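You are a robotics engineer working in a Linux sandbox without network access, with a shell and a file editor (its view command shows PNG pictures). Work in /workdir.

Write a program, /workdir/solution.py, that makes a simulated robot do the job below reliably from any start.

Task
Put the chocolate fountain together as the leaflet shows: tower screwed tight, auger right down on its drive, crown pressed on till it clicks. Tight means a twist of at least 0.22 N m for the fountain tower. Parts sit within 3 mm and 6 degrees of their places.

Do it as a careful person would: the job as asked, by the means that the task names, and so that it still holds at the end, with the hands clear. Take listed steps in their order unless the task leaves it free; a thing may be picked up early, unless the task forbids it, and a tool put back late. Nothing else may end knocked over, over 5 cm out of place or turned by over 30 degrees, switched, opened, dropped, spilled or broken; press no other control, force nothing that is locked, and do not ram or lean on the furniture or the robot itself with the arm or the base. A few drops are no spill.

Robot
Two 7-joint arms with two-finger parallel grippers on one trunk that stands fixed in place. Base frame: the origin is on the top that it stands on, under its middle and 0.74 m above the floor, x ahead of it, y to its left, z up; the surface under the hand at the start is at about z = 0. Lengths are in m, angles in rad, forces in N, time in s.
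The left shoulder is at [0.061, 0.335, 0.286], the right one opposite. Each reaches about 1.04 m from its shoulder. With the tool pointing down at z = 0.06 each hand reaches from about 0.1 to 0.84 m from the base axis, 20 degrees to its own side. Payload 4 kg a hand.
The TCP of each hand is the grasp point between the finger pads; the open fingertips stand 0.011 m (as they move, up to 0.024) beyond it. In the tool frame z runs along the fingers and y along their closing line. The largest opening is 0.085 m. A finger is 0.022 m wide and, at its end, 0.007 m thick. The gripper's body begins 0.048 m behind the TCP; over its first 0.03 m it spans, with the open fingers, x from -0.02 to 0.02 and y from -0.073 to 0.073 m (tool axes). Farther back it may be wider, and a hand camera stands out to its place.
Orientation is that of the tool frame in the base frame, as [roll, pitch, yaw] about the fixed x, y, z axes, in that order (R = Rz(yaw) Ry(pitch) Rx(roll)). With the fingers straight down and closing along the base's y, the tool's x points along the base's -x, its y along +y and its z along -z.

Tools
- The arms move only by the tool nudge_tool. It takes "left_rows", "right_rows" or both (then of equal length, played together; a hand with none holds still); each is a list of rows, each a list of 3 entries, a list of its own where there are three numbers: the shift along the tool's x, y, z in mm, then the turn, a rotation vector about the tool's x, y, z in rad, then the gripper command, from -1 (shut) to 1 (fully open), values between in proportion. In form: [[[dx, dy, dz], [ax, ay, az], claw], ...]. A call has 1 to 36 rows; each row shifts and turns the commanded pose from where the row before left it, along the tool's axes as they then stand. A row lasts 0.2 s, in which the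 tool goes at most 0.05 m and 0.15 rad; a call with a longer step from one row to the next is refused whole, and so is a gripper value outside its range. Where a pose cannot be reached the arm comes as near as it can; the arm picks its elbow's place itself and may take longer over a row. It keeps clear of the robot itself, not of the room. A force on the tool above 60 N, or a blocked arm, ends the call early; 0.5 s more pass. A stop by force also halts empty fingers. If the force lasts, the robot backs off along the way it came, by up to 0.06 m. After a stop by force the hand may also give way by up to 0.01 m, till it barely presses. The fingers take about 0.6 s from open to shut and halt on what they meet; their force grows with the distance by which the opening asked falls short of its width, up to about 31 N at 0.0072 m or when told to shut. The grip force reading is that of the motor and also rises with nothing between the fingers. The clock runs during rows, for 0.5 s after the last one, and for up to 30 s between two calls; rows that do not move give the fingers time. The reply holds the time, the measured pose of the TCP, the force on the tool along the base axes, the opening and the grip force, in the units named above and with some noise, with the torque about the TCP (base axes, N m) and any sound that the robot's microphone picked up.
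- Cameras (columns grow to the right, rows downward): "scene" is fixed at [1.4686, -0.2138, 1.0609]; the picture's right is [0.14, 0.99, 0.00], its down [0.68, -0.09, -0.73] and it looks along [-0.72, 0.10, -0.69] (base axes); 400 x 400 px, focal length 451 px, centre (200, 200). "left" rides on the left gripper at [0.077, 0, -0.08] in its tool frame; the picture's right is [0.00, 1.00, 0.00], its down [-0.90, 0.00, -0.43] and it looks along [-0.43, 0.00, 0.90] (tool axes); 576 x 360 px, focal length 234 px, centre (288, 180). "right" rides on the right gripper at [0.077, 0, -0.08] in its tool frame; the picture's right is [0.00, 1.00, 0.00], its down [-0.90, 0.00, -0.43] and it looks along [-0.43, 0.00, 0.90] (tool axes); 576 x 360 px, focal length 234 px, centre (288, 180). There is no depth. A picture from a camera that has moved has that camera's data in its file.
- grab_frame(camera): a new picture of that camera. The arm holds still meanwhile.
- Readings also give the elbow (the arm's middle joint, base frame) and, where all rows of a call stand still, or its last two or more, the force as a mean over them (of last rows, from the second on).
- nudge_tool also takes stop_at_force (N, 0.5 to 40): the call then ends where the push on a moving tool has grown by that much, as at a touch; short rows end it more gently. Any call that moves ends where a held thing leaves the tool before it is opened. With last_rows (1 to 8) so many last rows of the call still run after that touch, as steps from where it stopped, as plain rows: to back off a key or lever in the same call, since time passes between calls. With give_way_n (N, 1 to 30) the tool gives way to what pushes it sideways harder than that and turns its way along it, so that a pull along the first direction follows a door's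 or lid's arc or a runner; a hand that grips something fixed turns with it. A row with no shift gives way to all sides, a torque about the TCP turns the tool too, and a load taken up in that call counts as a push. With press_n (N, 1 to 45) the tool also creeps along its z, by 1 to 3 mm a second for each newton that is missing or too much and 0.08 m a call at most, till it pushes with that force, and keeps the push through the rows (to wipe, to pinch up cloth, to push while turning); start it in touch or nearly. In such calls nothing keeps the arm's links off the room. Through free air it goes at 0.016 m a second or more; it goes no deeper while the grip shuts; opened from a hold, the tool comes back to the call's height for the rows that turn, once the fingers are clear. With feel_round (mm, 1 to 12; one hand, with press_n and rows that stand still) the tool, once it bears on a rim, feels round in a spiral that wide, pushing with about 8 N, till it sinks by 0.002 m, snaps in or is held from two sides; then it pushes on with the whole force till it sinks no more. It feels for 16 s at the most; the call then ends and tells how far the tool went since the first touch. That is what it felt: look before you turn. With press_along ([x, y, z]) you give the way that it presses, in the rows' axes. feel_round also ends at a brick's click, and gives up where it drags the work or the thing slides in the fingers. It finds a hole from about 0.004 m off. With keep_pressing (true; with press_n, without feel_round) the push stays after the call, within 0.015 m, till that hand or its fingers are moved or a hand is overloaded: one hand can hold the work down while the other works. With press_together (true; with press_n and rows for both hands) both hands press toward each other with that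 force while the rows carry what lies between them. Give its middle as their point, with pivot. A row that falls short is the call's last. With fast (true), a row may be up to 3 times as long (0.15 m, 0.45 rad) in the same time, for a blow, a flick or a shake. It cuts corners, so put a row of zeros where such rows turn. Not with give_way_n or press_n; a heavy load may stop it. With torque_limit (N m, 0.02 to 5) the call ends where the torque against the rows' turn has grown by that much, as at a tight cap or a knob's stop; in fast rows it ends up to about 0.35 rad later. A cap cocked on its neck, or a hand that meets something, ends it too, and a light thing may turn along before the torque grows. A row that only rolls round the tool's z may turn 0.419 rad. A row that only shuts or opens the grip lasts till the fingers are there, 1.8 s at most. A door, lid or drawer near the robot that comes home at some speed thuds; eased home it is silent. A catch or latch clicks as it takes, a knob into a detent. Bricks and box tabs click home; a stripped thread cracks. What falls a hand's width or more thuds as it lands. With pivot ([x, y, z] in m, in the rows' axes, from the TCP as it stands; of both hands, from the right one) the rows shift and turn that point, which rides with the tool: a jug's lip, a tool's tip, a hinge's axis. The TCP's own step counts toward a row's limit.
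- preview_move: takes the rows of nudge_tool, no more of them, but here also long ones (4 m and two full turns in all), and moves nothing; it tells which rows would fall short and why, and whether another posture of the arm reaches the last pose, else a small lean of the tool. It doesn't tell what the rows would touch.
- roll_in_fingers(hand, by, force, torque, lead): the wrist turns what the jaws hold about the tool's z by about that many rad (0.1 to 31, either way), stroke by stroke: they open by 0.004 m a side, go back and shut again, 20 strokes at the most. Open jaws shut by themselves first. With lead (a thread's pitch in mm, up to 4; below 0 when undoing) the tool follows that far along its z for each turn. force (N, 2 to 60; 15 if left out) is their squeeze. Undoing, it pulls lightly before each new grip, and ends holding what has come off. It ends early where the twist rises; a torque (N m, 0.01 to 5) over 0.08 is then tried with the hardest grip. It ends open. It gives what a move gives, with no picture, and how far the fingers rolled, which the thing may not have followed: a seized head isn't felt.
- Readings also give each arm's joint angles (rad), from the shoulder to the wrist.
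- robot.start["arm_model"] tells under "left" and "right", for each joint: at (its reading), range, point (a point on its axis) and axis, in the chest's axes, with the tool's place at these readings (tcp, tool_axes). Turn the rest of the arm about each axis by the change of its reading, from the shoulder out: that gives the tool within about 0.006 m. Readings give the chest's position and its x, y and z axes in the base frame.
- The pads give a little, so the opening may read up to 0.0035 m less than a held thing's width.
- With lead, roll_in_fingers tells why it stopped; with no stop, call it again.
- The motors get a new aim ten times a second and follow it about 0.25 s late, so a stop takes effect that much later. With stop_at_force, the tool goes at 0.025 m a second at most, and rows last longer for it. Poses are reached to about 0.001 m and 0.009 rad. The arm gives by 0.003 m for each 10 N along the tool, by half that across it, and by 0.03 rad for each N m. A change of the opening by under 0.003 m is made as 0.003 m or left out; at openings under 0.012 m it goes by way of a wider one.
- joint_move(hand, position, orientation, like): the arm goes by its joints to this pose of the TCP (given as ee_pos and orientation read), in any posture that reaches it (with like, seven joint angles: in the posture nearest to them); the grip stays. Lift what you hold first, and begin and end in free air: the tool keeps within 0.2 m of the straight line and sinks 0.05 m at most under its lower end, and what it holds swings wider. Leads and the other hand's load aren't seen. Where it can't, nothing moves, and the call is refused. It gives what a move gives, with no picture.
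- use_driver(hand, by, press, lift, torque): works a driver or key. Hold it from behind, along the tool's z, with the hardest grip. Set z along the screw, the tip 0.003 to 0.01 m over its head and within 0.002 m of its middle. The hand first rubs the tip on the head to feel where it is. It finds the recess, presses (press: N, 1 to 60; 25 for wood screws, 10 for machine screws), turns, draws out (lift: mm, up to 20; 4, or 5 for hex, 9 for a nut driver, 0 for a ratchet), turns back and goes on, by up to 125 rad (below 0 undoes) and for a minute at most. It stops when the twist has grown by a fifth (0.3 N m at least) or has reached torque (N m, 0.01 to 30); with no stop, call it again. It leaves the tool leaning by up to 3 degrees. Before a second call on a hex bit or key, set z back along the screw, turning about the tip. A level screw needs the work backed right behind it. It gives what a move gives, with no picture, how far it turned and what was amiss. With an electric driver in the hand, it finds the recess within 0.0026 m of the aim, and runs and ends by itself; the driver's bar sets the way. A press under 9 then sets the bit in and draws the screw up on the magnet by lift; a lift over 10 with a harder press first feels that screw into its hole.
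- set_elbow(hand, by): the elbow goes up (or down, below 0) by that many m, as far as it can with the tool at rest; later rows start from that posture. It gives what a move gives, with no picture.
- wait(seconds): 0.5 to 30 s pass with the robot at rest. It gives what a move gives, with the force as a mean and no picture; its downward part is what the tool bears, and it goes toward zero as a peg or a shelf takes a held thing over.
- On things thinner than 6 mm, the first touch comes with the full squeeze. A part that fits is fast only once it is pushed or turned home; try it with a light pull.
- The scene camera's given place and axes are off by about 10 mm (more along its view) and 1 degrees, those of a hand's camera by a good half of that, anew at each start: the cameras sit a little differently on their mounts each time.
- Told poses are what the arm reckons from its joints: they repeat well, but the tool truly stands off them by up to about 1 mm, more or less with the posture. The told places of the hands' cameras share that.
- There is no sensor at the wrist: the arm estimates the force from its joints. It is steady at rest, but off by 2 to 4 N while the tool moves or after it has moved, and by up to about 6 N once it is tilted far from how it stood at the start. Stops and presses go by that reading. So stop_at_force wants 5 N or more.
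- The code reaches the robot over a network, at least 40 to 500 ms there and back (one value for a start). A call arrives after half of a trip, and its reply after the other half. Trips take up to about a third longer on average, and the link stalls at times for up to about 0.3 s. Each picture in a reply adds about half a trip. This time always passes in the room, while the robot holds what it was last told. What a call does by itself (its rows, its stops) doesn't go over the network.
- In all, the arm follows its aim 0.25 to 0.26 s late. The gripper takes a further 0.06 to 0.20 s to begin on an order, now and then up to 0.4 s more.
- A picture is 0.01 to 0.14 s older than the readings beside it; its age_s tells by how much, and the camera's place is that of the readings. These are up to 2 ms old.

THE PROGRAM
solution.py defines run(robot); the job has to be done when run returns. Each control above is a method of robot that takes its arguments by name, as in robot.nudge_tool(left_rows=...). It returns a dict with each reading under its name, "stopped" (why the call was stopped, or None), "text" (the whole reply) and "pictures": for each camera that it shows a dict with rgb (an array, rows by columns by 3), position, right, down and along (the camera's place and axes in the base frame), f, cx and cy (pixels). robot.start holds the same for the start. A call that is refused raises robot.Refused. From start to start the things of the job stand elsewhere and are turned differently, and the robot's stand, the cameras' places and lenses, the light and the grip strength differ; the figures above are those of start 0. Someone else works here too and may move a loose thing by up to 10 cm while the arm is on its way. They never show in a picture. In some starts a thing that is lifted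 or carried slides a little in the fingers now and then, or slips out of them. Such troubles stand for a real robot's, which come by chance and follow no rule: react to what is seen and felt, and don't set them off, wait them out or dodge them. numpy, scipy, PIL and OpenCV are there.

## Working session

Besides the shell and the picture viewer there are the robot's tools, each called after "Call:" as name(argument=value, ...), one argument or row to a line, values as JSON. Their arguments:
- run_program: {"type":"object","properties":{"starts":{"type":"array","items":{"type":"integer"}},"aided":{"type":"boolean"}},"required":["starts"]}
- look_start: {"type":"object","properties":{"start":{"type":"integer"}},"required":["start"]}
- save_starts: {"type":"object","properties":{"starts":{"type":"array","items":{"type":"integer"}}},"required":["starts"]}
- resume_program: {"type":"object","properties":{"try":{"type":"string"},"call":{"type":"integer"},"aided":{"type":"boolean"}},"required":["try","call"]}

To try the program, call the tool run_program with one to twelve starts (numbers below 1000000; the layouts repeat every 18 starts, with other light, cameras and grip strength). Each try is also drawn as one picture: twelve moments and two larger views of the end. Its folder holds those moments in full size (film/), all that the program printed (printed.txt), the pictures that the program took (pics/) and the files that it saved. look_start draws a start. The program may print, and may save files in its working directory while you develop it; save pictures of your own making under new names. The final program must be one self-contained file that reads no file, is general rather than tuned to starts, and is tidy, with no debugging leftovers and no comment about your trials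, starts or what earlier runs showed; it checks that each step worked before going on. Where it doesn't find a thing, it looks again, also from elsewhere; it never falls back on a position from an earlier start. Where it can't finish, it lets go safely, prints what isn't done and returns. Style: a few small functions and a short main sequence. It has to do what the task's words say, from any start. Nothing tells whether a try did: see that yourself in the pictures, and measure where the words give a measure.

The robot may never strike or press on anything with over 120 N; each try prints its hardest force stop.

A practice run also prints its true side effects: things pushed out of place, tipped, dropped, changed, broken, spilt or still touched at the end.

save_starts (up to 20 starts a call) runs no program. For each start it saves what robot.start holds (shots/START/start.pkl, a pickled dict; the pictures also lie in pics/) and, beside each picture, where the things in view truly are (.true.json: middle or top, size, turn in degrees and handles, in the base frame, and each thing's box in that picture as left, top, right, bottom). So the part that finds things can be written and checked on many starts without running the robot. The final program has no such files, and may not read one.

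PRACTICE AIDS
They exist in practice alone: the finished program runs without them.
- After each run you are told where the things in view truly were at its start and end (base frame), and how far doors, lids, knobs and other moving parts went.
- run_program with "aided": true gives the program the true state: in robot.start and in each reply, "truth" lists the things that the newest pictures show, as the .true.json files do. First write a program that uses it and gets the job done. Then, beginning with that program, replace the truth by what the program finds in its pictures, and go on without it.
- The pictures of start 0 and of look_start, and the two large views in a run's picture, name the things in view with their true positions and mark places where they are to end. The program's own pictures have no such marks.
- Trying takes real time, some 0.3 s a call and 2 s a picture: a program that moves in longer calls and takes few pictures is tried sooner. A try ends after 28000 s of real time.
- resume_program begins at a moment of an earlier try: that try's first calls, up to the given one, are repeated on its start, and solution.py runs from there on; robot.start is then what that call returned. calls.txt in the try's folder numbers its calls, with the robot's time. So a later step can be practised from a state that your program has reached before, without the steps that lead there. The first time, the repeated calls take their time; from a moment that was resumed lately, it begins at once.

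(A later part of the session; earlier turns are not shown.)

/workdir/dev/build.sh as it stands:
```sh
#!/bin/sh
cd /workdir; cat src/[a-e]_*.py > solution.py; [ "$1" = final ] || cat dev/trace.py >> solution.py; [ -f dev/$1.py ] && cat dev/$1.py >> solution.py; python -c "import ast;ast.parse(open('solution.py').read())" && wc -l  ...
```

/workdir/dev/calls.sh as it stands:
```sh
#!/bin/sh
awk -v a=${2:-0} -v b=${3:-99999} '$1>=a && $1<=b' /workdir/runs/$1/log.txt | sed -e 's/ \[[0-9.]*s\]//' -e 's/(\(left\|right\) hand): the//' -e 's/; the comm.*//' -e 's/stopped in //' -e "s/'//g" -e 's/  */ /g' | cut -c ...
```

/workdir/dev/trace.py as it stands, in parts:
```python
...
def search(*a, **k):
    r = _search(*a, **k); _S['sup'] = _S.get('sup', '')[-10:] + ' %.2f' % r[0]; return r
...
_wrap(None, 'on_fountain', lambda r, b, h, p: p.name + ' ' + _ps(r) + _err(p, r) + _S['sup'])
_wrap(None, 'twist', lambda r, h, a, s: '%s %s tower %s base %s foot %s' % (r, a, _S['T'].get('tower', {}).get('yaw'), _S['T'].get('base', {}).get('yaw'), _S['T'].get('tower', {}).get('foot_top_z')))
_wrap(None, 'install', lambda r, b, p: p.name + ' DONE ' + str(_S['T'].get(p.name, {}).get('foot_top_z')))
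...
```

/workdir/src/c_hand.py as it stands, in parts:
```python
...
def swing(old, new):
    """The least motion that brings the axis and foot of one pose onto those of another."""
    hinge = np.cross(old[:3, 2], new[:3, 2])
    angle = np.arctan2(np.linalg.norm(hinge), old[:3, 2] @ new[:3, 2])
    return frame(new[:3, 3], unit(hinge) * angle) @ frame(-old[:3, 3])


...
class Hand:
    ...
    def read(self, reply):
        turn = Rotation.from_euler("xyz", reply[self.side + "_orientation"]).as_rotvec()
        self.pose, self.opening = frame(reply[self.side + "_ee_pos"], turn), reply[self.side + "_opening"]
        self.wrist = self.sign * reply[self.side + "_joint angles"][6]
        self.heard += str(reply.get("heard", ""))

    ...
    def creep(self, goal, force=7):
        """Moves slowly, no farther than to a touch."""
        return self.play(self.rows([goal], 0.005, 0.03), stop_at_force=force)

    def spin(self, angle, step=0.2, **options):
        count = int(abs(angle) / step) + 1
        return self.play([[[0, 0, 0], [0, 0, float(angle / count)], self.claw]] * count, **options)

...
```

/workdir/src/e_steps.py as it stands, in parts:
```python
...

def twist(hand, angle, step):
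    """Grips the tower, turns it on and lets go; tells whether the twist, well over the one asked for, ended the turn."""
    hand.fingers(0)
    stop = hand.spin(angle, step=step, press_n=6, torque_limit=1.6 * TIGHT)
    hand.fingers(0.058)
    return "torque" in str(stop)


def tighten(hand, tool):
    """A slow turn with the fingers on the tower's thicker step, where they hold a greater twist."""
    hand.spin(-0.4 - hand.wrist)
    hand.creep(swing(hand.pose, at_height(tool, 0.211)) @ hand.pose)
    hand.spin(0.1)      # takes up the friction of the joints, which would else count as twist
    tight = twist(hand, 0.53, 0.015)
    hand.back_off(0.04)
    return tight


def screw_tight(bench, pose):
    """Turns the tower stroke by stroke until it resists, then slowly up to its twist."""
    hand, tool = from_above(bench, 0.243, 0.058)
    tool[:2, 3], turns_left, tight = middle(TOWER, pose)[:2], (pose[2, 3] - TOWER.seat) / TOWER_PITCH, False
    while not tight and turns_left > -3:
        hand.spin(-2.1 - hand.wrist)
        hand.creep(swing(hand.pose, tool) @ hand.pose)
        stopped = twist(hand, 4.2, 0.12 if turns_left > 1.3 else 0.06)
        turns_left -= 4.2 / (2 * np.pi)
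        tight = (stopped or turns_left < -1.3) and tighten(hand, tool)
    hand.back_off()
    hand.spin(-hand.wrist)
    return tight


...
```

```bash
cd /workdir; cp -r src src_v019; for s in 17 6 9 11 12 14; do r=019_start$s; echo == $r; grep -m1 -o " g[0-9]* .*press_n': 6" runs/$r/log.txt | cut -c1-5; grep " twist \|MOVED base\|REFUSED" runs/$r/log.txt | sed -e 's/ \[[0-9.]*s\]//' | cut -c1-120; grep -B1 -m6 "TROUBLE in take\|TROUBLE in put\|TROUBLE in close_on" runs/$r/log.txt | grep -v '^--' | cut -c1-200; done
```

```text
== 019_start17
 g23 
 228 twist False 4.2 tower -106.0 base 142.0 foot [0.083, 0.243]
 246 twist False 4.2 tower 12.0 base 142.0 foot [0.081, 0.241]
 265 twist False 4.2 tower 130.0 base 142.0 foot [0.079, 0.239]
 294 twist False 4.2 tower -111.0 base 142.0 foot [0.077, 0.237]
 316 twist True 4.2 tower 126.0 base 142.0 foot [0.076, 0.236]
 327 twist True 0.53 tower 125.0 base 142.0 foot [0.076, 0.236]
 506   #230 l 13 (265.2,-7.3,221.5) op0.0  q1=-0.3 q7=2.2 el0.54    rel[-181, 9, 83] t0 z8 STOP stopped in row 6 (left hand): the held thing left the tool; the commanded pose is now the measured one 
 506 TROUBLE in put the small tier slipped out of the fingers
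 554   #251 l 13 (257.8,-0.7,74.5) op0.0  q1=0.0 q7=2.8 el0.48    rel[-44, -5, 27] t0 z8 STOP stopped in row 1 (left hand): the held thing left the tool; the commanded pose is now the measured one 
 554 TROUBLE in put the small tier slipped out of the fingers
 646   #290 r 1 (202.9,121.0,43.6) op67.3  q1=0.9 q7=-0.8 el0.58     
 646 TROUBLE in close_on the fingers missed the crown
 646 TROUBLE in take the fingers missed the crown
== 019_start6
 g26 
 202 twist False 4.2 tower -132.0 base 36.0 foot [0.083, 0.243]
 219 twist False 4.2 tower -13.0 base 36.0 foot [0.081, 0.241]
 238 twist False 4.2 tower 107.0 base 36.0 foot [0.079, 0.239]
 256 twist False 4.2 tower -134.0 base 36.0 foot [0.077, 0.237]
 280    MOVED base [0.465, -0.098, 0.051] [0.457, -0.094, 0.051] t 1
 281 twist True 4.2 tower 87.0 base 27.0 foot [0.076, 0.236]
 290 twist True 0.53 tower 87.0 base 27.0 foot [0.076, 0.236]
 352   #177 l 10 (381.3,136.9,88.6) op0.0  q1=-0.3 q7=2.7 el0.49    rel[-55, -1, 29] t0 z8 STOP stopped in row 1 (left hand): the held thing left the tool; the commanded pose is now the measured one 
 352 TROUBLE in put the large tier slipped out of the fingers
== 019_start9
 g36 
 212 twist False 4.2 tower -129.0 base 164.0 foot [0.083, 0.243]
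 230 twist False 4.2 tower -10.0 base 164.0 foot [0.081, 0.241]
 248 twist False 4.2 tower 109.0 base 164.0 foot [0.079, 0.239]
 276 twist False 4.2 tower -133.0 base 164.0 foot [0.077, 0.237]
 300    MOVED base [0.421, -0.098, 0.051] [0.418, -0.092, 0.051] t 0
 302 twist False 4.2 tower 93.0 base 154.0 foot [0.076, 0.236]
 313 twist True 4.2 tower 93.0 base 154.0 foot [0.076, 0.236]
 322 twist True 0.53 tower 93.0 base 154.0 foot [0.076, 0.236]
 342   #161 r 2 (114.3,117.3,214.8) op0.0  q1=1.1 q7=-0.6 el0.66    rel[10, 48, 124] t35 z12 STOP stopped in row 2 (right hand): the held thing left the tool; the commanded pose is now the measured on
 342 TROUBLE in take the auger slipped out of the fingers
 508   #239 l 17 (239.2,310.0,78.0) op0.0  q1=-1.0 q7=2.7 el0.44    rel[-52, 1, 25] t5 z-2 STOP stopped in row 1 (left hand): the held thing left the tool; the commanded pose is now the measured one 
 508 TROUBLE in put the medium tier slipped out of the fingers
== 019_start11
 g40 
 239 twist False 4.2 tower -124.0 base 28.0 foot [0.083, 0.243]
 257 twist False 4.2 tower -4.0 base 28.0 foot [0.081, 0.241]
 279 twist False 4.2 tower 116.0 base 28.0 foot [0.079, 0.239]
 306 twist False 4.2 tower -125.0 base 28.0 foot [0.077, 0.237]
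 326 twist True 4.2 tower 107.0 base 28.0 foot [0.076, 0.236]
 336 twist True 0.53 tower 106.0 base 28.0 foot [0.076, 0.236]
 523   #225 l 12 (268.2,62.2,213.9) op0.0  q1=2.4 q7=1.5 el0.38    rel[-171, -29, 87] t0 z8 STOP stopped in row 6 (left hand): the held thing left the tool; the commanded pose is now the measured one 
 523 TROUBLE in put the small tier slipped out of the fingers
== 019_start12
 g30 
 227 twist False 4.2 tower -126.0 base -145.0 foot [0.083, 0.243]
 246 twist False 4.2 tower -7.0 base -145.0 foot [0.081, 0.241]
 266 twist False 4.2 tower 113.0 base -145.0 foot [0.079, 0.239]
 284 twist False 4.2 tower -128.0 base -145.0 foot [0.077, 0.237]
 306 twist True 4.2 tower 104.0 base -145.0 foot [0.076, 0.236]
 315 twist True 0.53 tower 104.0 base -145.0 foot [0.076, 0.236]
== 019_start14
 g25 
 201 twist False 4.2 tower -95.0 base 158.0 foot [0.083, 0.243]
 218 twist True 4.2 tower 126.0 base 158.0 foot [0.082, 0.242]
 233 twist False 0.53 tower 96.0 base 158.0 foot [0.082, 0.242]
 251 twist False 4.2 tower -144.0 base 158.0 foot [0.08, 0.24]
 276 twist False 4.2 tower -24.0 base 158.0 foot [0.078, 0.238]
 300 twist True 4.2 tower 137.0 base 158.0 foot [0.076, 0.236]
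 316 twist True 0.53 tower 137.0 base 157.0 foot [0.076, 0.236]
```

```bash
cd /workdir; dev/calls.sh 019_start9 284 323 190 | sed -e 's/([0-9.,-]*) op/op/'; echo; dev/calls.sh 019_start6 262 291 190| sed -e 's/([0-9.,-]*) op/op/'; echo; dev/calls.sh 019_start17 490 507 190;  dev/calls.sh 019_start17 625 700 170 | grep -v "look p\|scan"
```

```text
 291 #135 r 36 op31.3 g35 q1=0.4 q7=-0.2 el0.68 F[3.4, -2.1, 5.6] Tz0.36 {press_n: 6, torque_limit: 0.35200000000000004} 
 300 MOVED base [0.421, -0.098, 0.051] [0.418, -0.092, 0.051] t 0
 300 MOVED basin [0.421, -0.097, 0.093] [0.418, -0.092, 0.093] t 0
 300 MOVED tower [0.421, -0.098, 0.156] [0.418, -0.092, 0.156] t 0
 300 #136 r 35 op31.6 g36 q1=0.8 q7=-2.1 el0.68 F[-6.1, -1.3, 3.7] Tz0.30 {press_n: 6, torque_limit: 0.35200000000000004} 
 302 #137 r 1 op58.0 q1=0.8 q7=-2.1 el0.68 
 302 twist False 4.2 tower 93.0 base 154.0 foot [0.076, 0.236]
 307 #138 r 21 op58.0 q1=0.1 q7=1.7 el0.67 
 308 #139 r 3 op58.0 g0 q1=0.1 q7=1.7 el0.67 F[1.2, -1.7, -0.9] Tz0.03 {stop_at_force: 7} 
 310 #140 r 1 op31.6 q1=0.1 q7=1.7 el0.67 
 312 #141 r 36 op30.8 g33 q1=0.1 q7=1.6 el0.67 F[1.1, -1.3, -0.5] Tz0.04 {press_n: 6, torque_limit: 0.35200000000000004} STOP row 5 torque grew by the amount asked
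 313 #142 r 1 op58.5 q1=0.1 q7=1.6 el0.67 
 313 twist True 4.2 tower 93.0 base 154.0 foot [0.076, 0.236]
 315 #143 r 6 op58.5 q1=0.3 q7=0.5 el0.68 
 317 #144 r 7 op58.5 g0 q1=0.3 q7=0.5 el0.67 F[0.0, 0.0, 0.5] Tz0.18 {stop_at_force: 7} 
 318 #145 r 1 op58.5 q1=0.3 q7=0.4 el0.67 
 319 #146 r 1 op38.8 q1=0.3 q7=0.4 el0.67 
 321 #147 r 36 op38.8 g36 q1=0.3 q7=0.4 el0.67 F[-2.5, 0.6, 0.3] Tz-0.14 {press_n: 6, torque_limit: 0.35200000000000004} STOP row 3 torque grew by the amount asked
 322 #148 r 1 op58.5 q1=0.3 q7=0.4 el0.67 
 322 twist True 0.53 tower 93.0 base 154.0 foot [0.076, 0.236]
 323 #149 r 2 op58.5 q1=0.3 q7=0.4 el0.68 

 262 #131 r 22 op58.3 q1=0.1 q7=1.7 el0.65 
 262 #132 r 1 op58.3 g0 q1=0.1 q7=1.7 el0.66 F[-0.6, 0.5, -1.7] Tz0.00 {stop_at_force: 7} 
 264 #133 r 1 op31.7 q1=0.1 q7=1.7 el0.66 
 272 #134 r 36 op31.7 g26 q1=0.4 q7=-0.2 el0.67 F[-0.3, -2.1, 3.5] Tz0.12 {press_n: 6, torque_limit: 0.35200000000000004} 
 280 MOVED base [0.465, -0.098, 0.051] [0.457, -0.094, 0.051] t 1
 280 MOVED basin [0.466, -0.098, 0.093] [0.458, -0.094, 0.093] t 1
 280 MOVED tower [0.465, -0.098, 0.156] [0.458, -0.093, 0.157] t 1
 280 #135 r 35 op31.2 g26 q1=0.6 q7=-1.4 el0.67 F[-3.5, -0.3, 0.3] Tz0.09 {press_n: 6, torque_limit: 0.35200000000000004} STOP row 22 torque grew by the amount asked
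 281 #136 r 1 op58.1 q1=0.6 q7=-1.4 el0.67 
 281 twist True 4.2 tower 87.0 base 27.0 foot [0.076, 0.236]
 283 #137 r 9 op58.1 q1=0.4 q7=0.2 el0.66 
 285 #138 r 6 op58.1 g0 q1=0.4 q7=0.2 el0.66 F[-1.1, -0.8, -1.0] Tz-0.04 {stop_at_force: 7} 
 286 #139 r 1 op58.1 q1=0.4 q7=0.1 el0.66 
 288 MOVED tower [0.456, -0.094, 0.156] [0.457, -0.097, 0.157] t 1
 288 #140 r 1 op37.6 q1=0.4 q7=0.1 el0.66 
 289 MOVED tower [0.457, -0.097, 0.157] [0.457, -0.094, 0.156] t 0
 289 #141 r 36 op37.6 g26 q1=0.4 q7=0.1 el0.66 F[-1.3, 3.6, -1.9] Tz-0.17 {press_n: 6, torque_limit: 0.35200000000000004} STOP row 4 torque grew by the amount asked
 290 #142 r 1 op58.3 q1=0.4 q7=0.1 el0.66 
 290 twist True 0.53 tower 87.0 base 27.0 foot [0.076, 0.236]

 492 #223 l 1 (496.2,15.0,215.2) op59.2 q1=-0.4 q7=2.2 el0.53 
 496 #224 l 15 (276.5,7.5,86.0) op59.2 q1=-0.2 q7=2.4 el0.43 
 496 look p225
 496 close_look (258.7,-13.7,8.0) t0.0 ERR(-0.3,0.3,-0.5) tt0 0.87 0.40 0.86
 500 #226 l 10 (264.7,-7.4,43.0) op59.2 g0 q1=-0.2 q7=2.4 el0.39 F[0.6, -0.8, 2.6] Tz-0.12 {stop_at_force: 8} 
 502 #227 l 1 (264.9,-7.1,43.2) op40.5 q1=-0.2 q7=2.4 el0.39 
 504 #228 l 2 (265.3,-7.2,72.7) op40.5 q1=-0.2 q7=2.4 el0.42 rel[-16, 0, 16] t0 z37 
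 506 #230 l 13 (265.2,-7.3,221.5) op0.0 q1=-0.3 q7=2.2 el0.54 rel[-181, 9, 83] t0 z8 STOP row 6 held thing left the tool
 506 TROUBLE in put the small tier slipped out of the fingers
 629 #283 joint_move left [-0.3, 0.208, 0.045, 1.26, -0.01, 1.669, 0.026] 
 629 choose_grip crown right lean 0 x-head 54
 631 #285 r 1 (440.5,-460.1,420.0) op66.6 q1=-0.3 q7=0.0 el0.70 
 637 #286 r 26 (202.4,121.1,98.6) op66.6 q1=0.9 q7=-0.7 el0.60 
 637 close_look (202.1,121.1,8.0) t0.0 ERR(-0.9,0.1,-0.0) tt0 0.57 0.45 0.56
 642 MOVED crown [0.203, 0.121, 0.023] [0.262, 0.154, 0.023] t 0
 642 #288 r 11 (202.6,121.4,43.7) op66.6 g0 q1=0.9 q7=-0.8 el0.58 F[0.2, -0.5, 1.9] Tz-0.03 {stop_at_force: 8} 
 644 #289 r 1 (202.9,121.0,43.6) op0.0 q1=0.9 q7=-0.8 el0.58 
 646 #290 r 1 (202.9,121.0,43.6) op67.3 q1=0.9 q7=-0.8 el0.58 
 646 TROUBLE in close_on the fingers missed the crown
 646 TROUBLE in take the fingers missed the crown
 648 #291 r 10 (202.4,119.8,420.1) op67.3 q1=0.9 q7=-0.5 el0.66 
 653 #292 joint_move right [-0.361, 0.213, -0.037, 1.255, 0.007, 1.672, 0.005] 
 657 #294 l 17 (184.0,36.9,321.0) op58.1 q1=0.4 q7=-0.2 el0.71 
 659 #295 l 1 (184.6,37.3,321.4) op85.3 q1=0.4 q7=-0.2 el0.71 
 661 #297 l 3 (202.4,121.5,320.1) op85.3 q1=0.3 q7=0.2 el0.70 
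 667 #299 l 3 (201.9,120.6,420.6) op85.3 q1=0.2 q7=0.2 el0.70 
 670 #300 joint_move left [-0.328, 0.215, 0.01, 1.251, -0.005, 1.677, 0.019] 
 670 choose_grip crown right lean 0 x-head 48
 671 #302 r 1 (440.1,-460.1,420.1) op67.3 q1=-0.4 q7=0.0 el0.70 
 677 #303 r 26 (259.6,154.1,99.9) op67.3 q1=0.9 q7=-0.7 el0.58 
 677 close_look (260.4,154.5,8.0) t0.0 ERR(-1.6,0.5,-0.0) tt0 0.54 0.42 0.55
 682 #305 r 12 (261.3,154.6,43.3) op67.3 g0 q1=0.9 q7=-0.7 el0.56 F[-0.9, -1.3, 2.4] Tz0.05 {stop_at_force: 8} 
 684 #306 r 1 (261.5,154.7,43.8) op47.9 q1=0.9 q7=-0.7 el0.56 
 686 #307 r 2 (261.5,154.1,73.8) op47.9 q1=0.9 q7=-0.7 el0.57 rel[0, 0, 21] t0 z38 
 691 #309 r 17 (399.9,-1.1,320.8) op47.9 q1=0.4 q7=-0.3 el0.67 rel[-1, 1, 20] t0 z286 
 691 measure_held (-0.5,-0.9,34.7) ax(0.5,0.1,-100.0) ERR(-0.9,0.3,0.1) tt0 0.42 0.55 0.58
 691 track_fountain moved 2.0 (486.2,-56.9) ERR(-1.8,1.1,-0.5) tt0 0.55 0.58 0.67
 695 #311 r 6 (486.9,-56.8,315.2) op47.9 q1=0.3 q7=-0.1 el0.65 rel[-1, 1, 20] t0 z280 
 695 measure_held (-0.6,-0.5,35.1) ax(0.4,0.1,-100.0) ERR(-0.8,1.2,0.1) tt0 0.58 0.67 0.56
 698 #313 r 1 (487.2,-56.9,309.8) op47.9 q1=0.3 q7=-0.1 el0.65 rel[0, 0, 21] t0 z274 
 699 #314 r 5 (486.7,-57.7,288.8) op47.9 g23 q1=0.3 q7=-0.1 el0.65 F[0.5, -1.6, 1.9] Tz0.12 {stop_at_force: 6} rel[0, 0, 20] t0 z254 
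```

```bash
cd /workdir; dev/calls.sh 019_start9 335 400 170 | grep -v "look p"; echo;  dev/calls.sh 019_start11 505 524 170 | grep -v "look p"
```

```text
 339 #159 r 12 (113.9,117.6,185.0) op34.3 g0 q1=1.1 q7=-0.6 el0.66 F[0.6, -1.5, 1.1] Tz0.22 {stop_at_force: 8} 
 340 #160 r 1 (114.3,117.7,185.0) op11.6 q1=1.1 q7=-0.6 el0.65 
 342 #161 r 2 (114.3,117.3,214.8) op0.0 q1=1.1 q7=-0.6 el0.66 rel[10, 48, 124] t35 z12 STOP row 2 held thing left the tool
 342 TROUBLE in take the auger slipped out of the fingers
 343 #162 r 1 (114.3,117.4,214.8) op34.0 q1=1.1 q7=-0.6 el0.66 rel[25, 94, 191] t96 z3 
 344 #163 r 2 (114.4,117.3,284.8) op34.0 q1=1.1 q7=-0.5 el0.67 
 346 #164 r 4 (114.3,116.9,420.5) op34.0 q1=1.1 q7=-0.5 el0.68 
 350 #165 joint_move right [-0.274, 0.213, 0.075, 1.255, -0.012, 1.677, 0.026] 
 356 #167 l 23 (70.8,43.9,320.9) op85.2 q1=0.3 q7=-0.1 el0.71 
 357 #168 l 1 (70.7,43.9,320.1) op85.2 q1=0.3 q7=-0.1 el0.71 
 359 #170 l 3 (113.9,117.1,320.0) op85.2 q1=0.4 q7=0.3 el0.69 
 359 scan large tier 0.74 (393.2,146.6,7.7) t4.7 ERR(-0.8,1.7,0.1) tt7
 359 scan medium tier 0.57 (234.7,299.5,6.4) t4.1 ERR(-0.6,1.7,1.9) tt5
 359 scan small tier 0.75 (237.9,-5.9,8.0) t0.0 ERR(-0.1,2.1,-0.5) tt0
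 359 scan crown 0.58 (220.7,140.8,8.0) t0.0 ERR(-0.3,1.8,-0.0) tt0
 359 scan auger 0.51 (126.0,126.8,18.5) t90.0 ERR(-2.2,3.6,-5.5) tt96
 359 #172 preview l left hand would fall short: row 6, 7 (row 6: joint 1, 7 at its end (1 is at the shoulder); short by 0.021 m and 0.209 rad; another posture of the arm 
 391 #173 l 3 (113.9,117.7,419.7) op85.2 q1=0.4 q7=0.4 el0.69 
 394 #174 joint_move left [-0.316, 0.216, 0.023, 1.25, -0.005, 1.679, 0.016] 
 394 #175 preview r right hand would fall short: row 2, 3, 4, 5, 6, 7 (row 2: joint 6, 7 at its end (1 is at the shoulder); short by 0.086 m and 0.471 rad; another postur
 394 #176 preview l left hand would fall short: row 6, 7 (row 6: the arm would meet the robots body; short by 0.056 m and 0.419 rad; another posture of the arm reaches t
 394 #177 preview r right hand would fall short: row 2, 3, 4, 5, 6 (row 2: joint 6, 7 at its end (1 is at the shoulder); short by 0.086 m and 0.471 rad; another posture o
 394 #178 preview r right hand would fall short: row 2, 3, 4, 5, 6, 7 (row 2: joint 6, 7 at its end (1 is at the shoulder); short by 0.133 m and 0.733 rad; another postur
 394 #179 preview l left hand would fall short: row 2, 5 (row 2: joint 6, 7 at its end (1 is at the shoulder); short by 0.016 m and 0.087 rad; another posture of the arm 
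 394 #180 preview r right hand would fall short: row 2, 3, 4, 5, 6 (row 2: joint 6, 7 at its end (1 is at the shoulder); short by 0.133 m and 0.733 rad; another posture o
 394 #181 preview l left hand would fall short: row 2, 5, 6, 7 (row 2: joint 6, 7 at its end (1 is at the shoulder); short by 0.016 m and 0.087 rad; another posture of th
 394 choose_grip auger left lean 10 x-head -16
 397 #183 l 1 (440.6,459.1,420.0) op34.3 q1=-0.3 q7=0.0 el0.70 

 505 #215 l 2 (478.3,50.2,216.0) op64.7 q1=2.4 q7=1.4 el0.37 
 505 track_fountain moved 0.9 (459.8,-21.4) ERR(-0.2,-0.4,-0.5) tt0 0.68 0.70 0.57
 505 on_fountain medium tier (459.5,-21.5,152.6) t0.0 ERR(0.5,-0.5,-0.9) tt0 0.57 0.54 0.54
 505 install medium tier DONE [0.153, 0.186]
 505 choose_grip small tier left lean 68 x-head -129
 509 #218 l 1 (478.0,49.8,215.9) op58.8 q1=2.4 q7=1.4 el0.37 
 513 #219 l 15 (278.2,77.9,86.4) op58.8 q1=2.4 q7=1.6 el0.28 
 513 close_look (261.3,55.2,8.0) t0.0 ERR(0.3,0.2,-0.5) tt0 0.86 0.39 0.84
 517 #221 l 10 (267.8,62.3,42.4) op58.8 g0 q1=2.5 q7=1.6 el0.25 F[-1.1, -0.1, 1.3] Tz0.35 {stop_at_force: 8} 
 519 #222 l 1 (267.9,62.6,42.8) op40.3 q1=2.5 q7=1.7 el0.25 
 520 #223 l 2 (267.5,62.7,72.9) op40.3 q1=2.5 q7=1.6 el0.27 rel[-15, 0, 16] t0 z38 
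 523 #225 l 12 (268.2,62.2,213.9) op0.0 q1=2.4 q7=1.5 el0.38 rel[-171, -29, 87] t0 z8 STOP row 6 held thing left the tool
 523 TROUBLE in put the small tier slipped out of the fingers
 524 #226 l 1 (268.3,62.2,214.1) op33.9 q1=2.4 q7=1.5 el0.38 rel[-171, -28, 87] t0 z8 
```

```bash
cd /workdir; python - <<'E'
import glob,re
for r in sorted(glob.glob('runs/01[579]_*')):
    L=open(r+'/log.txt').read().split('\n'); part=None; out=[]
    for i,l in enumerate(L):
        m=re.search(r'choose_grip (\w+)',l)
        if m: part=m.group(1); armed=True; n=0; s=''
        if part in('small','medium','large') and armed and ' rel[' in l and '#' in l:
            n+=1
            s+=' '+re.search(r'op[\d.]+',l).group(0)+re.search(r'rel\[[^]]*\] t\d+ z-?\d+',l).group(0)[3:].replace(' ','')+(' SLIP'+re.search(r'row \d+',l).group(0) if 'left the tool' in l else '')
            if n==2 or 'left the tool' in l: armed=False; out.append(part[0]+s)
    print(r[5:],' | '.join(out))
E
```

```text
015_start20 l op53.5[-20,0,17]t0z38 op52.8[-21,0,17]t1z175 | m op47.3[-18,0,16]t6z28 op47.3[-18,0,16]t0z181 | s op39.6[-17,0,16]t0z38 op0.0[-138,2,66]t0z8 SLIProw 4 | s op39.1[-16,0,17]t0z37 op0.0[-152,-2,72]t0z8 SLIProw 5 | s op40.1[-15,0,16]t0z38 op39.1[-16,0,15]t0z185
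015_start28 l op54.4[-20,0,18]t7z28 op54.0[-21,0,17]t0z175 | m op47.4[-19,0,16]t6z28 op47.4[-18,0,16]t0z181 | s op40.3[-16,0,16]t0z37 op40.3[-17,0,17]t0z185
015_start32 l op53.7[-20,0,17]t0z38 op53.7[-19,1,16]t0z176 | m op45.9[-18,0,16]t0z38 op45.9[-19,1,16]t0z178 | s op39.6[-16,0,15]t0z38 op39.3[-18,0,14]t1z183
015_start33 l op53.6[-20,0,16]t7z28 op53.6[-20,0,17]t0z176 | m op47.3[-18,0,14]t6z28 op47.3[-18,0,15]t0z182 | s op40.5[-17,0,15]t0z38 op40.5[-17,0,15]t0z182
015_start4 
015_start5 l op53.6[-20,0,17]t0z37 op53.6[-20,0,18]t0z176 | m op47.1[-18,0,16]t5z28 op47.1[-18,1,16]t1z182 | s op40.3[-17,0,17]t0z38 op40.3[-17,0,18]t0z183
017_start13 l op54.5[-19,0,17]t0z38 op54.5[-20,0,17]t0z185 | m op47.2[-18,0,16]t8z29 op47.2[-17,0,15]t0z190 | s op40.5[-16,1,15]t0z37 op40.5[-16,0,15]t0z193
017_start17 
017_start4 l op53.2[-20,0,16]t0z39 op53.2[-20,0,16]t0z184 | m op46.7[-18,0,16]t8z28 op46.7[-19,0,16]t0z188 | s op40.0[-15,0,15]t0z38 op40.0[-16,0,15]t0z193
017_start8 l op52.9[-20,0,16]t0z38 op52.9[-20,0,17]t0z183 | m op47.2[-18,0,17]t0z39 op47.2[-18,0,17]t0z187 | s op40.3[-16,0,16]t0z38 op40.3[-17,0,16]t0z190
019_start11 l op53.5[-20,0,18]t0z37 op53.5[-20,0,17]t0z187 | m op46.8[-16,-1,16]t7z29 op46.8[-17,-1,15]t1z189 | s op40.3[-15,0,16]t0z38 op0.0[-171,-29,87]t0z8 SLIProw 6 | s op40.3[-15,-1,17]t0z38 op40.3[-14,0,17]t0z194
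019_start12 l op54.0[-20,0,18]t0z38 op54.0[-20,0,18]t0z184 | m op46.5[-17,0,17]t6z28 op46.5[-17,-1,16]t0z189 | s op40.3[-16,-1,17]t0z37 op40.3[-17,0,17]t0z193
019_start14 l op54.3[-20,-1,16]t0z38 op54.1[-19,-1,15]t0z185 | m op46.0[-18,1,17]t0z38 op46.0[-18,0,16]t0z189 | s op39.3[-17,0,15]t0z38 op39.3[-17,-1,15]t0z193
019_start17 l op52.7[-19,0,18]t0z37 op52.7[-20,0,17]t0z187 | m op47.3[-18,0,16]t7z30 op47.3[-17,1,17]t1z188 | s op40.5[-16,0,16]t0z37 op0.0[-181,9,83]t0z8 SLIProw 6 | s op31.6[-43,-5,27]t0z8 op0.0[-44,-5,27]t0z8 SLIProw 1 | s op40.5[-15,1,16]t1z38 op40.1[-16,0,15]t1z191
019_start6 l op54.8[-48,-1,27]t0z8 op0.0[-55,-1,29]t0z8 SLIProw 1 | l op54.3[-19,0,18]t0z38 op54.3[-19,0,18]t0z185 | m op47.3[-18,0,17]t6z29 op47.3[-18,0,16]t0z190 | s op40.5[-16,0,16]t0z38 op40.0[-17,0,15]t0z191
019_start9 l op54.4[-20,-1,19]t6z30 op54.4[-20,-1,19]t0z183 | m op47.6[-43,0,24]t0z8 op0.0[-52,1,25]t5z-2 SLIProw 1 | m op46.1[-17,-1,16]t5z29 op46.1[-20,-1,18]t3z185 | s op40.5[-15,-1,18]t0z38 op40.5[-14,-1,17]t0z192
```

```bash
cd /workdir; python - <<'E'
def sub(path, old, new):
    s=open(path).read(); assert s.count(old)==1, (path, old, s.count(old)); open(path,'w').write(s.replace(old,new))
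e='src/e_steps.py'
sub(e,'''def twist(hand, angle, step):''','''def twist(hand, angle):''')
sub(e,'''hand.spin(angle, step=step, press_n=6''','''hand.spin(angle, step=angle / 35, press_n=6''')
sub(e,'twist(hand, 0.53, 0.015)','twist(hand, 0.53)')
sub(e,'''    while not tight and turns_left > -3:
        hand.spin(-2.1 - hand.wrist)
        hand.creep(swing(hand.pose, tool) @ hand.pose)
        stopped = twist(hand, 4.2, 0.12 if turns_left > 1.3 else 0.06)
        turns_left -= 4.2 / (2 * np.pi)
        tight = (stopped or turns_left < -1.3) and tighten(hand, tool)
''','''    while not tight and turns_left > -2:
        angle = 4.2 if turns_left > 1 else 2.4
        hand.spin(-angle / 2 - hand.wrist)
        hand.creep(swing(hand.pose, tool) @ hand.pose)
        turns_left -= angle / (2 * np.pi)
        tight = (twist(hand, angle) or turns_left < -1.3) and tighten(hand, tool)
''')
sub('dev/trace.py','lambda r, h, a, s:','lambda r, h, a:')
E
dev/build.sh
```

```text
1174 solution.py
```

Call:
run_program(
  starts=[109,111,115,118,123,124,108,110,112,113,116,121],
  aided=true,
)

```text
start 109: the program ran to its end; ended at 618 s after 301 calls; force stops 0; side effects: none; picture: runs/020_start109/film.png
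truly, at the start (base frame, m): chocolate fountain base middle [0.502, -0.04, 0.051], turned -145.0 degrees; fountain basin middle [0.664, -0.313, 0.029], turned 33.0 degrees; fountain auger middle [0.117, 0.117, 0.093], turned 135.0 degrees; large fountain tier middle [0.336, 0.091, 0.027], turned 135.0 degrees; medium fountain tier middle [0.288, 0.265, 0.023], turned -102.0 degrees; small fountain tier middle [0.258, -0.011, 0.023], turned 135.0 degrees; fountain tower middle [0.18, 0.06, 0.088], turned 135.0 degrees; fountain crown middle [0.206, 0.125, 0.023], turned 135.0 degrees; fountain parts board middle [0.251, 0.103, 0.011], turned 135.0 degrees
truly, at the end (base frame, m): chocolate fountain base middle [0.503, -0.04, 0.051], turned -146.0 degrees; fountain basin middle [0.502, -0.039, 0.093], turned 68.0 degrees; fountain auger middle [0.503, -0.04, 0.175], turned 131.0 degrees; large fountain tier middle [0.502, -0.04, 0.131], turned 168.0 degrees; medium fountain tier middle [0.503, -0.04, 0.17], turned -87.0 degrees; small fountain tier middle [0.502, -0.04, 0.205], turned 163.0 degrees; fountain tower middle [0.503, -0.04, 0.156], turned 114.0 degrees; fountain crown middle [0.503, -0.04, 0.241], turned 120.0 degrees; fountain leaflet middle [0.411, -0.458, 0.133], turned 127.0 degrees
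The fountain is put together.

start 111: the program ran to its end; ended at 628 s after 312 calls; force stops 0; side effects: none; picture: runs/020_start111/film.png
truly, at the start (base frame, m): chocolate fountain base middle [0.455, -0.093, 0.051], turned 112.0 degrees; fountain basin middle [0.702, -0.314, 0.029], turned -32.0 degrees; fountain auger middle [0.109, 0.097, 0.093], turned 142.0 degrees; large fountain tier middle [0.329, 0.097, 0.027], turned 142.0 degrees; medium fountain tier middle [0.227, 0.23, 0.025], turned 124.0 degrees; small fountain tier middle [0.264, -0.013, 0.023], turned 142.0 degrees; fountain tower middle [0.178, 0.048, 0.088], turned 142.0 degrees; fountain crown middle [0.196, 0.115, 0.023], turned 142.0 degrees; fountain leaflet middle [0.434, -0.435, 0.133], turned 135.0 degrees; basin board middle [0.656, -0.294, 0.004], turned 145.0 degrees; fountain parts board middle [0.244, 0.098, 0.011], turned 142.0 degrees
truly, at the end (base frame, m): chocolate fountain base middle [0.455, -0.093, 0.051], turned 112.0 degrees; fountain basin middle [0.455, -0.092, 0.093], turned -24.0 degrees; fountain auger middle [0.455, -0.093, 0.175], turned 76.0 degrees; large fountain tier middle [0.455, -0.092, 0.131], turned 159.0 degrees; medium fountain tier middle [0.455, -0.093, 0.17], turned 157.0 degrees; small fountain tier middle [0.455, -0.093, 0.205], turned 168.0 degrees; fountain tower middle [0.455, -0.093, 0.156], turned 115.0 degrees; fountain crown middle [0.455, -0.093, 0.241], turned 134.0 degrees; fountain leaflet middle [0.434, -0.435, 0.133], turned 135.0 degrees
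the auger slipped out of the fingers
The fountain is put together.

start 115: the program ran to its end; ended at 513 s after 281 calls; force stops 0; side effects: none; picture: runs/020_start115/film.png
truly, at the start (base frame, m): chocolate fountain base middle [0.496, -0.038, 0.051], turned 156.0 degrees; fountain basin middle [0.657, -0.257, 0.029], turned 146.0 degrees; fountain auger middle [0.117, 0.117, 0.093], turned 135.0 degrees; large fountain tier middle [0.393, 0.111, 0.025], turned 134.0 degrees; medium fountain tier middle [0.255, 0.272, 0.022], turned -152.0 degrees; small fountain tier middle [0.233, -0.04, 0.023], turned -164.0 degrees; fountain tower middle [0.18, 0.06, 0.088], turned 135.0 degrees; fountain crown middle [0.206, 0.125, 0.023], turned 135.0 degrees; fountain parts board middle [0.251, 0.103, 0.011], turned 135.0 degrees
truly, at the end (base frame, m): chocolate fountain base middle [0.496, -0.038, 0.051], turned 156.0 degrees; fountain basin middle [0.496, -0.038, 0.093], turned 164.0 degrees; fountain auger middle [0.496, -0.038, 0.175], turned 133.0 degrees; large fountain tier middle [0.496, -0.038, 0.131], turned 149.0 degrees; medium fountain tier middle [0.496, -0.038, 0.17], turned -121.0 degrees; small fountain tier middle [0.496, -0.038, 0.205], turned -142.0 degrees; fountain tower middle [0.496, -0.038, 0.156], turned 107.0 degrees; fountain crown middle [0.496, -0.038, 0.241], turned 133.0 degrees; fountain leaflet middle [0.415, -0.472, 0.133], turned 131.0 degrees
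the medium tier slipped out of the fingers
The fountain is put together.

start 118: the program ran to its end; ended at 838 s after 310 calls; force stops 0; side effects: none; picture: runs/020_start118/film.png
truly, at the start (base frame, m): chocolate fountain base middle [0.456, -0.039, 0.051], turned 126.0 degrees; fountain basin middle [0.643, -0.24, 0.029], turned -138.0 degrees; fountain auger middle [0.117, 0.187, 0.093], turned 135.0 degrees; large fountain tier middle [0.393, 0.194, 0.026], turned 176.0 degrees; medium fountain tier middle [0.23, 0.34, 0.022], turned 64.0 degrees; small fountain tier middle [0.286, 0.092, 0.023], turned -49.0 degrees; fountain tower middle [0.18, 0.131, 0.088], turned 135.0 degrees; fountain crown middle [0.206, 0.196, 0.023], turned 135.0 degrees; fountain parts board middle [0.251, 0.173, 0.011], turned 135.0 degrees; fountain leaflet middle [0.399, -0.38, 0.133], turned 132.0 degrees; basin board middle [0.632, -0.182, 0.004], turned 136.0 degrees
truly, at the end (base frame, m): chocolate fountain base middle [0.456, -0.038, 0.051], turned 126.0 degrees; fountain basin middle [0.456, -0.038, 0.093], turned -108.0 degrees; fountain auger middle [0.456, -0.038, 0.175], turned 137.0 degrees; large fountain tier middle [0.457, -0.038, 0.131], turned 177.0 degrees; medium fountain tier middle [0.457, -0.038, 0.17], turned 64.0 degrees; small fountain tier middle [0.456, -0.039, 0.205], turned -24.0 degrees; fountain tower middle [0.456, -0.038, 0.156], turned 115.0 degrees; fountain crown middle [0.456, -0.038, 0.241], turned 133.0 degrees; fountain leaflet middle [0.399, -0.38, 0.133], turned 132.0 degrees
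The fountain is put together.

start 123: the program ran to its end; ended at 528 s after 280 calls; force stops 0; side effects: none; picture: runs/020_start123/film.png
truly, at the start (base frame, m): chocolate fountain base middle [0.487, -0.066, 0.051], turned 38.0 degrees; fountain basin middle [0.658, -0.305, 0.029], turned -69.0 degrees; fountain auger middle [0.117, 0.117, 0.093], turned 135.0 degrees; large fountain tier middle [0.398, 0.136, 0.026], turned 2.0 degrees; medium fountain tier middle [0.275, 0.284, 0.021], turned 9.0 degrees; small fountain tier middle [0.245, -0.016, 0.023], turned -85.0 degrees; fountain tower middle [0.18, 0.06, 0.088], turned 135.0 degrees; fountain crown middle [0.206, 0.125, 0.023], turned 135.0 degrees; fountain parts board middle [0.251, 0.103, 0.011], turned 135.0 degrees
truly, at the end (base frame, m): chocolate fountain base middle [0.487, -0.066, 0.051], turned 37.0 degrees; fountain basin middle [0.487, -0.065, 0.093], turned -51.0 degrees; fountain auger middle [0.487, -0.066, 0.175], turned 116.0 degrees; large fountain tier middle [0.487, -0.067, 0.131], turned 2.0 degrees; medium fountain tier middle [0.487, -0.067, 0.17], turned 25.0 degrees; small fountain tier middle [0.487, -0.066, 0.205], turned -53.0 degrees; fountain tower middle [0.487, -0.066, 0.156], turned 105.0 degrees; fountain crown middle [0.487, -0.066, 0.241], turned 132.0 degrees; fountain leaflet middle [0.426, -0.434, 0.133], turned 138.0 degrees
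The fountain is put together.

start 124: the program ran to its end; ended at 547 s after 277 calls; force stops 0; side effects: none; picture: runs/020_start124/film.png
truly, at the start (base frame, m): chocolate fountain base middle [0.494, -0.039, 0.051], turned 104.0 degrees; fountain basin middle [0.643, -0.299, 0.029], turned -47.0 degrees; fountain auger middle [0.123, 0.115, 0.093], turned 135.0 degrees; large fountain tier middle [0.384, 0.116, 0.027], turned -140.0 degrees; medium fountain tier middle [0.246, 0.27, 0.022], turned -12.0 degrees; small fountain tier middle [0.24, -0.027, 0.023], turned -163.0 degrees; fountain tower middle [0.187, 0.058, 0.088], turned 135.0 degrees; fountain crown middle [0.213, 0.123, 0.023], turned 135.0 degrees; fountain parts board middle [0.258, 0.1, 0.011], turned 135.0 degrees
truly, at the end (base frame, m): chocolate fountain base middle [0.494, -0.038, 0.051], turned 104.0 degrees; fountain basin middle [0.494, -0.038, 0.093], turned -7.0 degrees; large fountain tier middle [0.493, -0.038, 0.131], turned -131.0 degrees; medium fountain tier middle [0.493, -0.038, 0.17], turned 16.0 degrees; small fountain tier middle [0.494, -0.038, 0.205], turned -136.0 degrees; fountain crown middle [0.494, -0.038, 0.241], turned 118.0 degrees; fountain leaflet middle [0.475, -0.499, 0.133], turned 136.0 degrees
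the crown is not where it was seen
The fountain is put together.

start 108: the program ran to its end; ended at 585 s after 288 calls; force stops 0; side effects: none; picture: runs/020_start108/film.png
truly, at the start (base frame, m): chocolate fountain base middle [0.433, -0.094, 0.051], turned 127.0 degrees; fountain basin middle [0.697, -0.305, 0.029], turned 166.0 degrees; fountain auger middle [0.11, 0.093, 0.093], turned 143.0 degrees; large fountain tier middle [0.363, 0.113, 0.027], turned 163.0 degrees; medium fountain tier middle [0.23, 0.248, 0.024], turned -90.0 degrees; small fountain tier middle [0.244, -0.025, 0.023], turned 71.0 degrees; fountain tower middle [0.181, 0.047, 0.088], turned 143.0 degrees; fountain crown middle [0.197, 0.115, 0.023], turned 143.0 degrees; fountain parts board middle [0.245, 0.099, 0.011], turned 143.0 degrees
truly, at the end (base frame, m): chocolate fountain base middle [0.433, -0.094, 0.051], turned 127.0 degrees; fountain basin middle [0.434, -0.093, 0.093], turned -178.0 degrees; fountain auger middle [0.434, -0.094, 0.175], turned 134.0 degrees; large fountain tier middle [0.433, -0.094, 0.131], turned 175.0 degrees; medium fountain tier middle [0.433, -0.094, 0.17], turned -60.0 degrees; small fountain tier middle [0.433, -0.094, 0.205], turned 82.0 degrees; fountain tower middle [0.433, -0.094, 0.156], turned 104.0 degrees; fountain crown middle [0.433, -0.094, 0.241], turned 136.0 degrees; fountain leaflet middle [0.467, -0.501, 0.133], turned 142.0 degrees
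the basin does not sit right in the fingers
The fountain is put together.

start 110: the program ran to its end; ended at 601 s after 256 calls; force stops 0; side effects: none; picture: runs/020_start110/film.png
truly, at the start (base frame, m): chocolate fountain base middle [0.389, -0.141, 0.051], turned -139.0 degrees; fountain basin middle [0.606, -0.329, 0.029], turned 141.0 degrees; fountain auger middle [0.081, 0.081, 0.093], turned 135.0 degrees; large fountain tier middle [0.325, 0.062, 0.027], turned -34.0 degrees; medium fountain tier middle [0.26, 0.232, 0.022], turned 17.0 degrees; small fountain tier middle [0.223, -0.046, 0.023], turned 135.0 degrees; fountain tower middle [0.145, 0.025, 0.088], turned 135.0 degrees; fountain crown middle [0.17, 0.09, 0.023], turned 135.0 degrees; basin board middle [0.606, -0.329, 0.004], turned 141.0 degrees; fountain parts board middle [0.216, 0.067, 0.011], turned 135.0 degrees; fountain leaflet middle [0.394, -0.53, 0.133], turned 144.0 degrees
truly, at the end (base frame, m): chocolate fountain base middle [0.389, -0.141, 0.051], turned -139.0 degrees; fountain basin middle [0.389, -0.141, 0.093], turned 133.0 degrees; fountain auger middle [0.389, -0.141, 0.175], turned 128.0 degrees; large fountain tier middle [0.389, -0.141, 0.131], turned -28.0 degrees; medium fountain tier middle [0.389, -0.141, 0.17], turned 32.0 degrees; small fountain tier middle [0.389, -0.142, 0.205], turned 156.0 degrees; fountain tower middle [0.389, -0.141, 0.156], turned 105.0 degrees; fountain crown middle [0.389, -0.141, 0.241], turned 134.0 degrees; fountain leaflet middle [0.394, -0.53, 0.133], turned 144.0 degrees
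The fountain is put together.

start 112: the program ran to its end; ended at 914 s after 380 calls; force stops 0; side effects: none; picture: runs/020_start112/film.png
truly, at the start (base frame, m): chocolate fountain base middle [0.446, -0.087, 0.051], turned -161.0 degrees; fountain basin middle [0.697, -0.301, 0.029], turned 4.0 degrees; fountain auger middle [0.113, 0.108, 0.093], turned 135.0 degrees; large fountain tier middle [0.357, 0.094, 0.027], turned 43.0 degrees; medium fountain tier middle [0.277, 0.251, 0.024], turned -58.0 degrees; small fountain tier middle [0.254, -0.02, 0.023], turned 135.0 degrees; fountain tower middle [0.179, 0.031, 0.032], turned -168.0 degrees; fountain crown middle [0.203, 0.116, 0.023], turned 135.0 degrees; basin board middle [0.651, -0.264, 0.004], turned 149.0 degrees; fountain leaflet middle [0.408, -0.474, 0.133], turned 146.0 degrees; fountain parts board middle [0.248, 0.093, 0.011], turned 135.0 degrees
truly, at the end (base frame, m): chocolate fountain base middle [0.447, -0.087, 0.051], turned -161.0 degrees; fountain basin middle [0.446, -0.088, 0.093], turned 19.0 degrees; fountain auger middle [0.446, -0.087, 0.175], turned 133.0 degrees; large fountain tier middle [0.447, -0.086, 0.131], turned 63.0 degrees; medium fountain tier middle [0.447, -0.088, 0.17], turned -43.0 degrees; small fountain tier middle [0.447, -0.087, 0.205], turned 162.0 degrees; fountain tower middle [0.447, -0.087, 0.156], turned 66.0 degrees; fountain crown middle [0.447, -0.087, 0.241], turned 120.0 degrees; fountain leaflet middle [0.408, -0.474, 0.133], turned 146.0 degrees
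the basin slipped out of the fingers
the basin does not sit right in the fingers
The fountain is put together.

start 113: the program ran to its end; ended at 2222 s after 754 calls; force stops 1, the hardest at 93 N; side effects: none; picture: runs/020_start113/film.png
truly, at the start (base frame, m): chocolate fountain base middle [0.444, -0.088, 0.051], turned 143.0 degrees; fountain basin middle [0.67, -0.283, 0.029], turned -117.0 degrees; fountain auger middle [0.117, 0.117, 0.093], turned 135.0 degrees; large fountain tier middle [0.389, 0.132, 0.027], turned -175.0 degrees; medium fountain tier middle [0.236, 0.3, 0.021], turned -58.0 degrees; small fountain tier middle [0.258, -0.011, 0.023], turned 135.0 degrees; fountain tower middle [0.18, 0.06, 0.088], turned 135.0 degrees; fountain crown middle [0.206, 0.125, 0.023], turned 135.0 degrees; fountain parts board middle [0.251, 0.103, 0.011], turned 135.0 degrees
truly, at the end (base frame, m): chocolate fountain base middle [0.444, -0.088, 0.051], turned 143.0 degrees; fountain basin middle [0.444, -0.087, 0.093], turned -108.0 degrees; fountain auger middle [0.444, -0.088, 0.175], turned 131.0 degrees; large fountain tier middle [0.444, -0.087, 0.131], turned -165.0 degrees; medium fountain tier middle [0.443, -0.087, 0.17], turned -43.0 degrees; small fountain tier middle [0.444, -0.087, 0.205], turned 149.0 degrees; fountain tower middle [0.444, -0.088, 0.156], turned 101.0 degrees; fountain crown middle [0.384, 0.029, 0.022], turned 146.0 degrees; fountain leaflet middle [0.395, -0.561, 0.133], turned 147.0 degrees
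the small tier slipped out of the fingers
the crown slipped out of the fingers
the crown is not where it was seen
the crown is not where it was seen
the crown is not where it was seen
the right hand did not arrive: stopped in row 17 (right hand): the force on the tool passed its limit at 93 N (the readings are from after the stop); the commanded pose is now the measured one
the crown is not where it was seen
the crown is not where it was seen
the crown is not where it was seen
Stopped: the crown could not be put in its place. Not done: crown

start 116: the program ran to its end; ended at 543 s after 258 calls; force stops 0; side effects: none; picture: runs/020_start116/film.png
truly, at the start (base frame, m): chocolate fountain base middle [0.47, -0.053, 0.051], turned -159.0 degrees; fountain basin middle [0.686, -0.307, 0.029], turned -92.0 degrees; fountain auger middle [0.117, 0.117, 0.093], turned 135.0 degrees; large fountain tier middle [0.336, 0.091, 0.027], turned 135.0 degrees; medium fountain tier middle [0.266, 0.221, 0.025], turned 135.0 degrees; small fountain tier middle [0.23, -0.03, 0.023], turned 14.0 degrees; fountain tower middle [0.18, 0.06, 0.088], turned 135.0 degrees; fountain crown middle [0.206, 0.125, 0.023], turned 135.0 degrees; fountain parts board middle [0.251, 0.103, 0.011], turned 135.0 degrees
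truly, at the end (base frame, m): chocolate fountain base middle [0.47, -0.053, 0.051], turned -159.0 degrees; fountain basin middle [0.47, -0.053, 0.093], turned -72.0 degrees; fountain auger middle [0.47, -0.053, 0.175], turned 127.0 degrees; large fountain tier middle [0.47, -0.054, 0.131], turned 151.0 degrees; medium fountain tier middle [0.47, -0.053, 0.17], turned 160.0 degrees; small fountain tier middle [0.47, -0.053, 0.205], turned 43.0 degrees; fountain tower middle [0.47, -0.053, 0.156], turned 107.0 degrees; fountain crown middle [0.47, -0.053, 0.241], turned 117.0 degrees; fountain leaflet middle [0.43, -0.467, 0.133], turned 126.0 degrees
The fountain is put together.

start 121: the program ran to its end; ended at 532 s after 271 calls; force stops 0; side effects: none; picture: runs/020_start121/film.png
truly, at the start (base frame, m): chocolate fountain base middle [0.427, -0.099, 0.051], turned 136.0 degrees; fountain basin middle [0.664, -0.348, 0.029], turned 53.0 degrees; fountain auger middle [0.081, 0.081, 0.093], turned 135.0 degrees; large fountain tier middle [0.344, 0.068, 0.027], turned 152.0 degrees; medium fountain tier middle [0.258, 0.214, 0.023], turned -61.0 degrees; small fountain tier middle [0.234, -0.037, 0.023], turned 159.0 degrees; fountain tower middle [0.145, 0.025, 0.088], turned 135.0 degrees; fountain crown middle [0.17, 0.09, 0.023], turned 135.0 degrees; basin board middle [0.609, -0.327, 0.004], turned 132.0 degrees; fountain parts board middle [0.216, 0.067, 0.011], turned 135.0 degrees
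truly, at the end (base frame, m): chocolate fountain base middle [0.428, -0.099, 0.051], turned 136.0 degrees; fountain basin middle [0.428, -0.099, 0.093], turned 55.0 degrees; fountain auger middle [0.427, -0.099, 0.175], turned 120.0 degrees; large fountain tier middle [0.428, -0.1, 0.131], turned 167.0 degrees; medium fountain tier middle [0.428, -0.099, 0.17], turned -46.0 degrees; small fountain tier middle [0.428, -0.1, 0.205], turned -176.0 degrees; fountain tower middle [0.428, -0.099, 0.156], turned 99.0 degrees; fountain crown middle [0.428, -0.099, 0.241], turned 121.0 degrees; fountain leaflet middle [0.421, -0.544, 0.133], turned 140.0 degrees
The fountain is put together.
```

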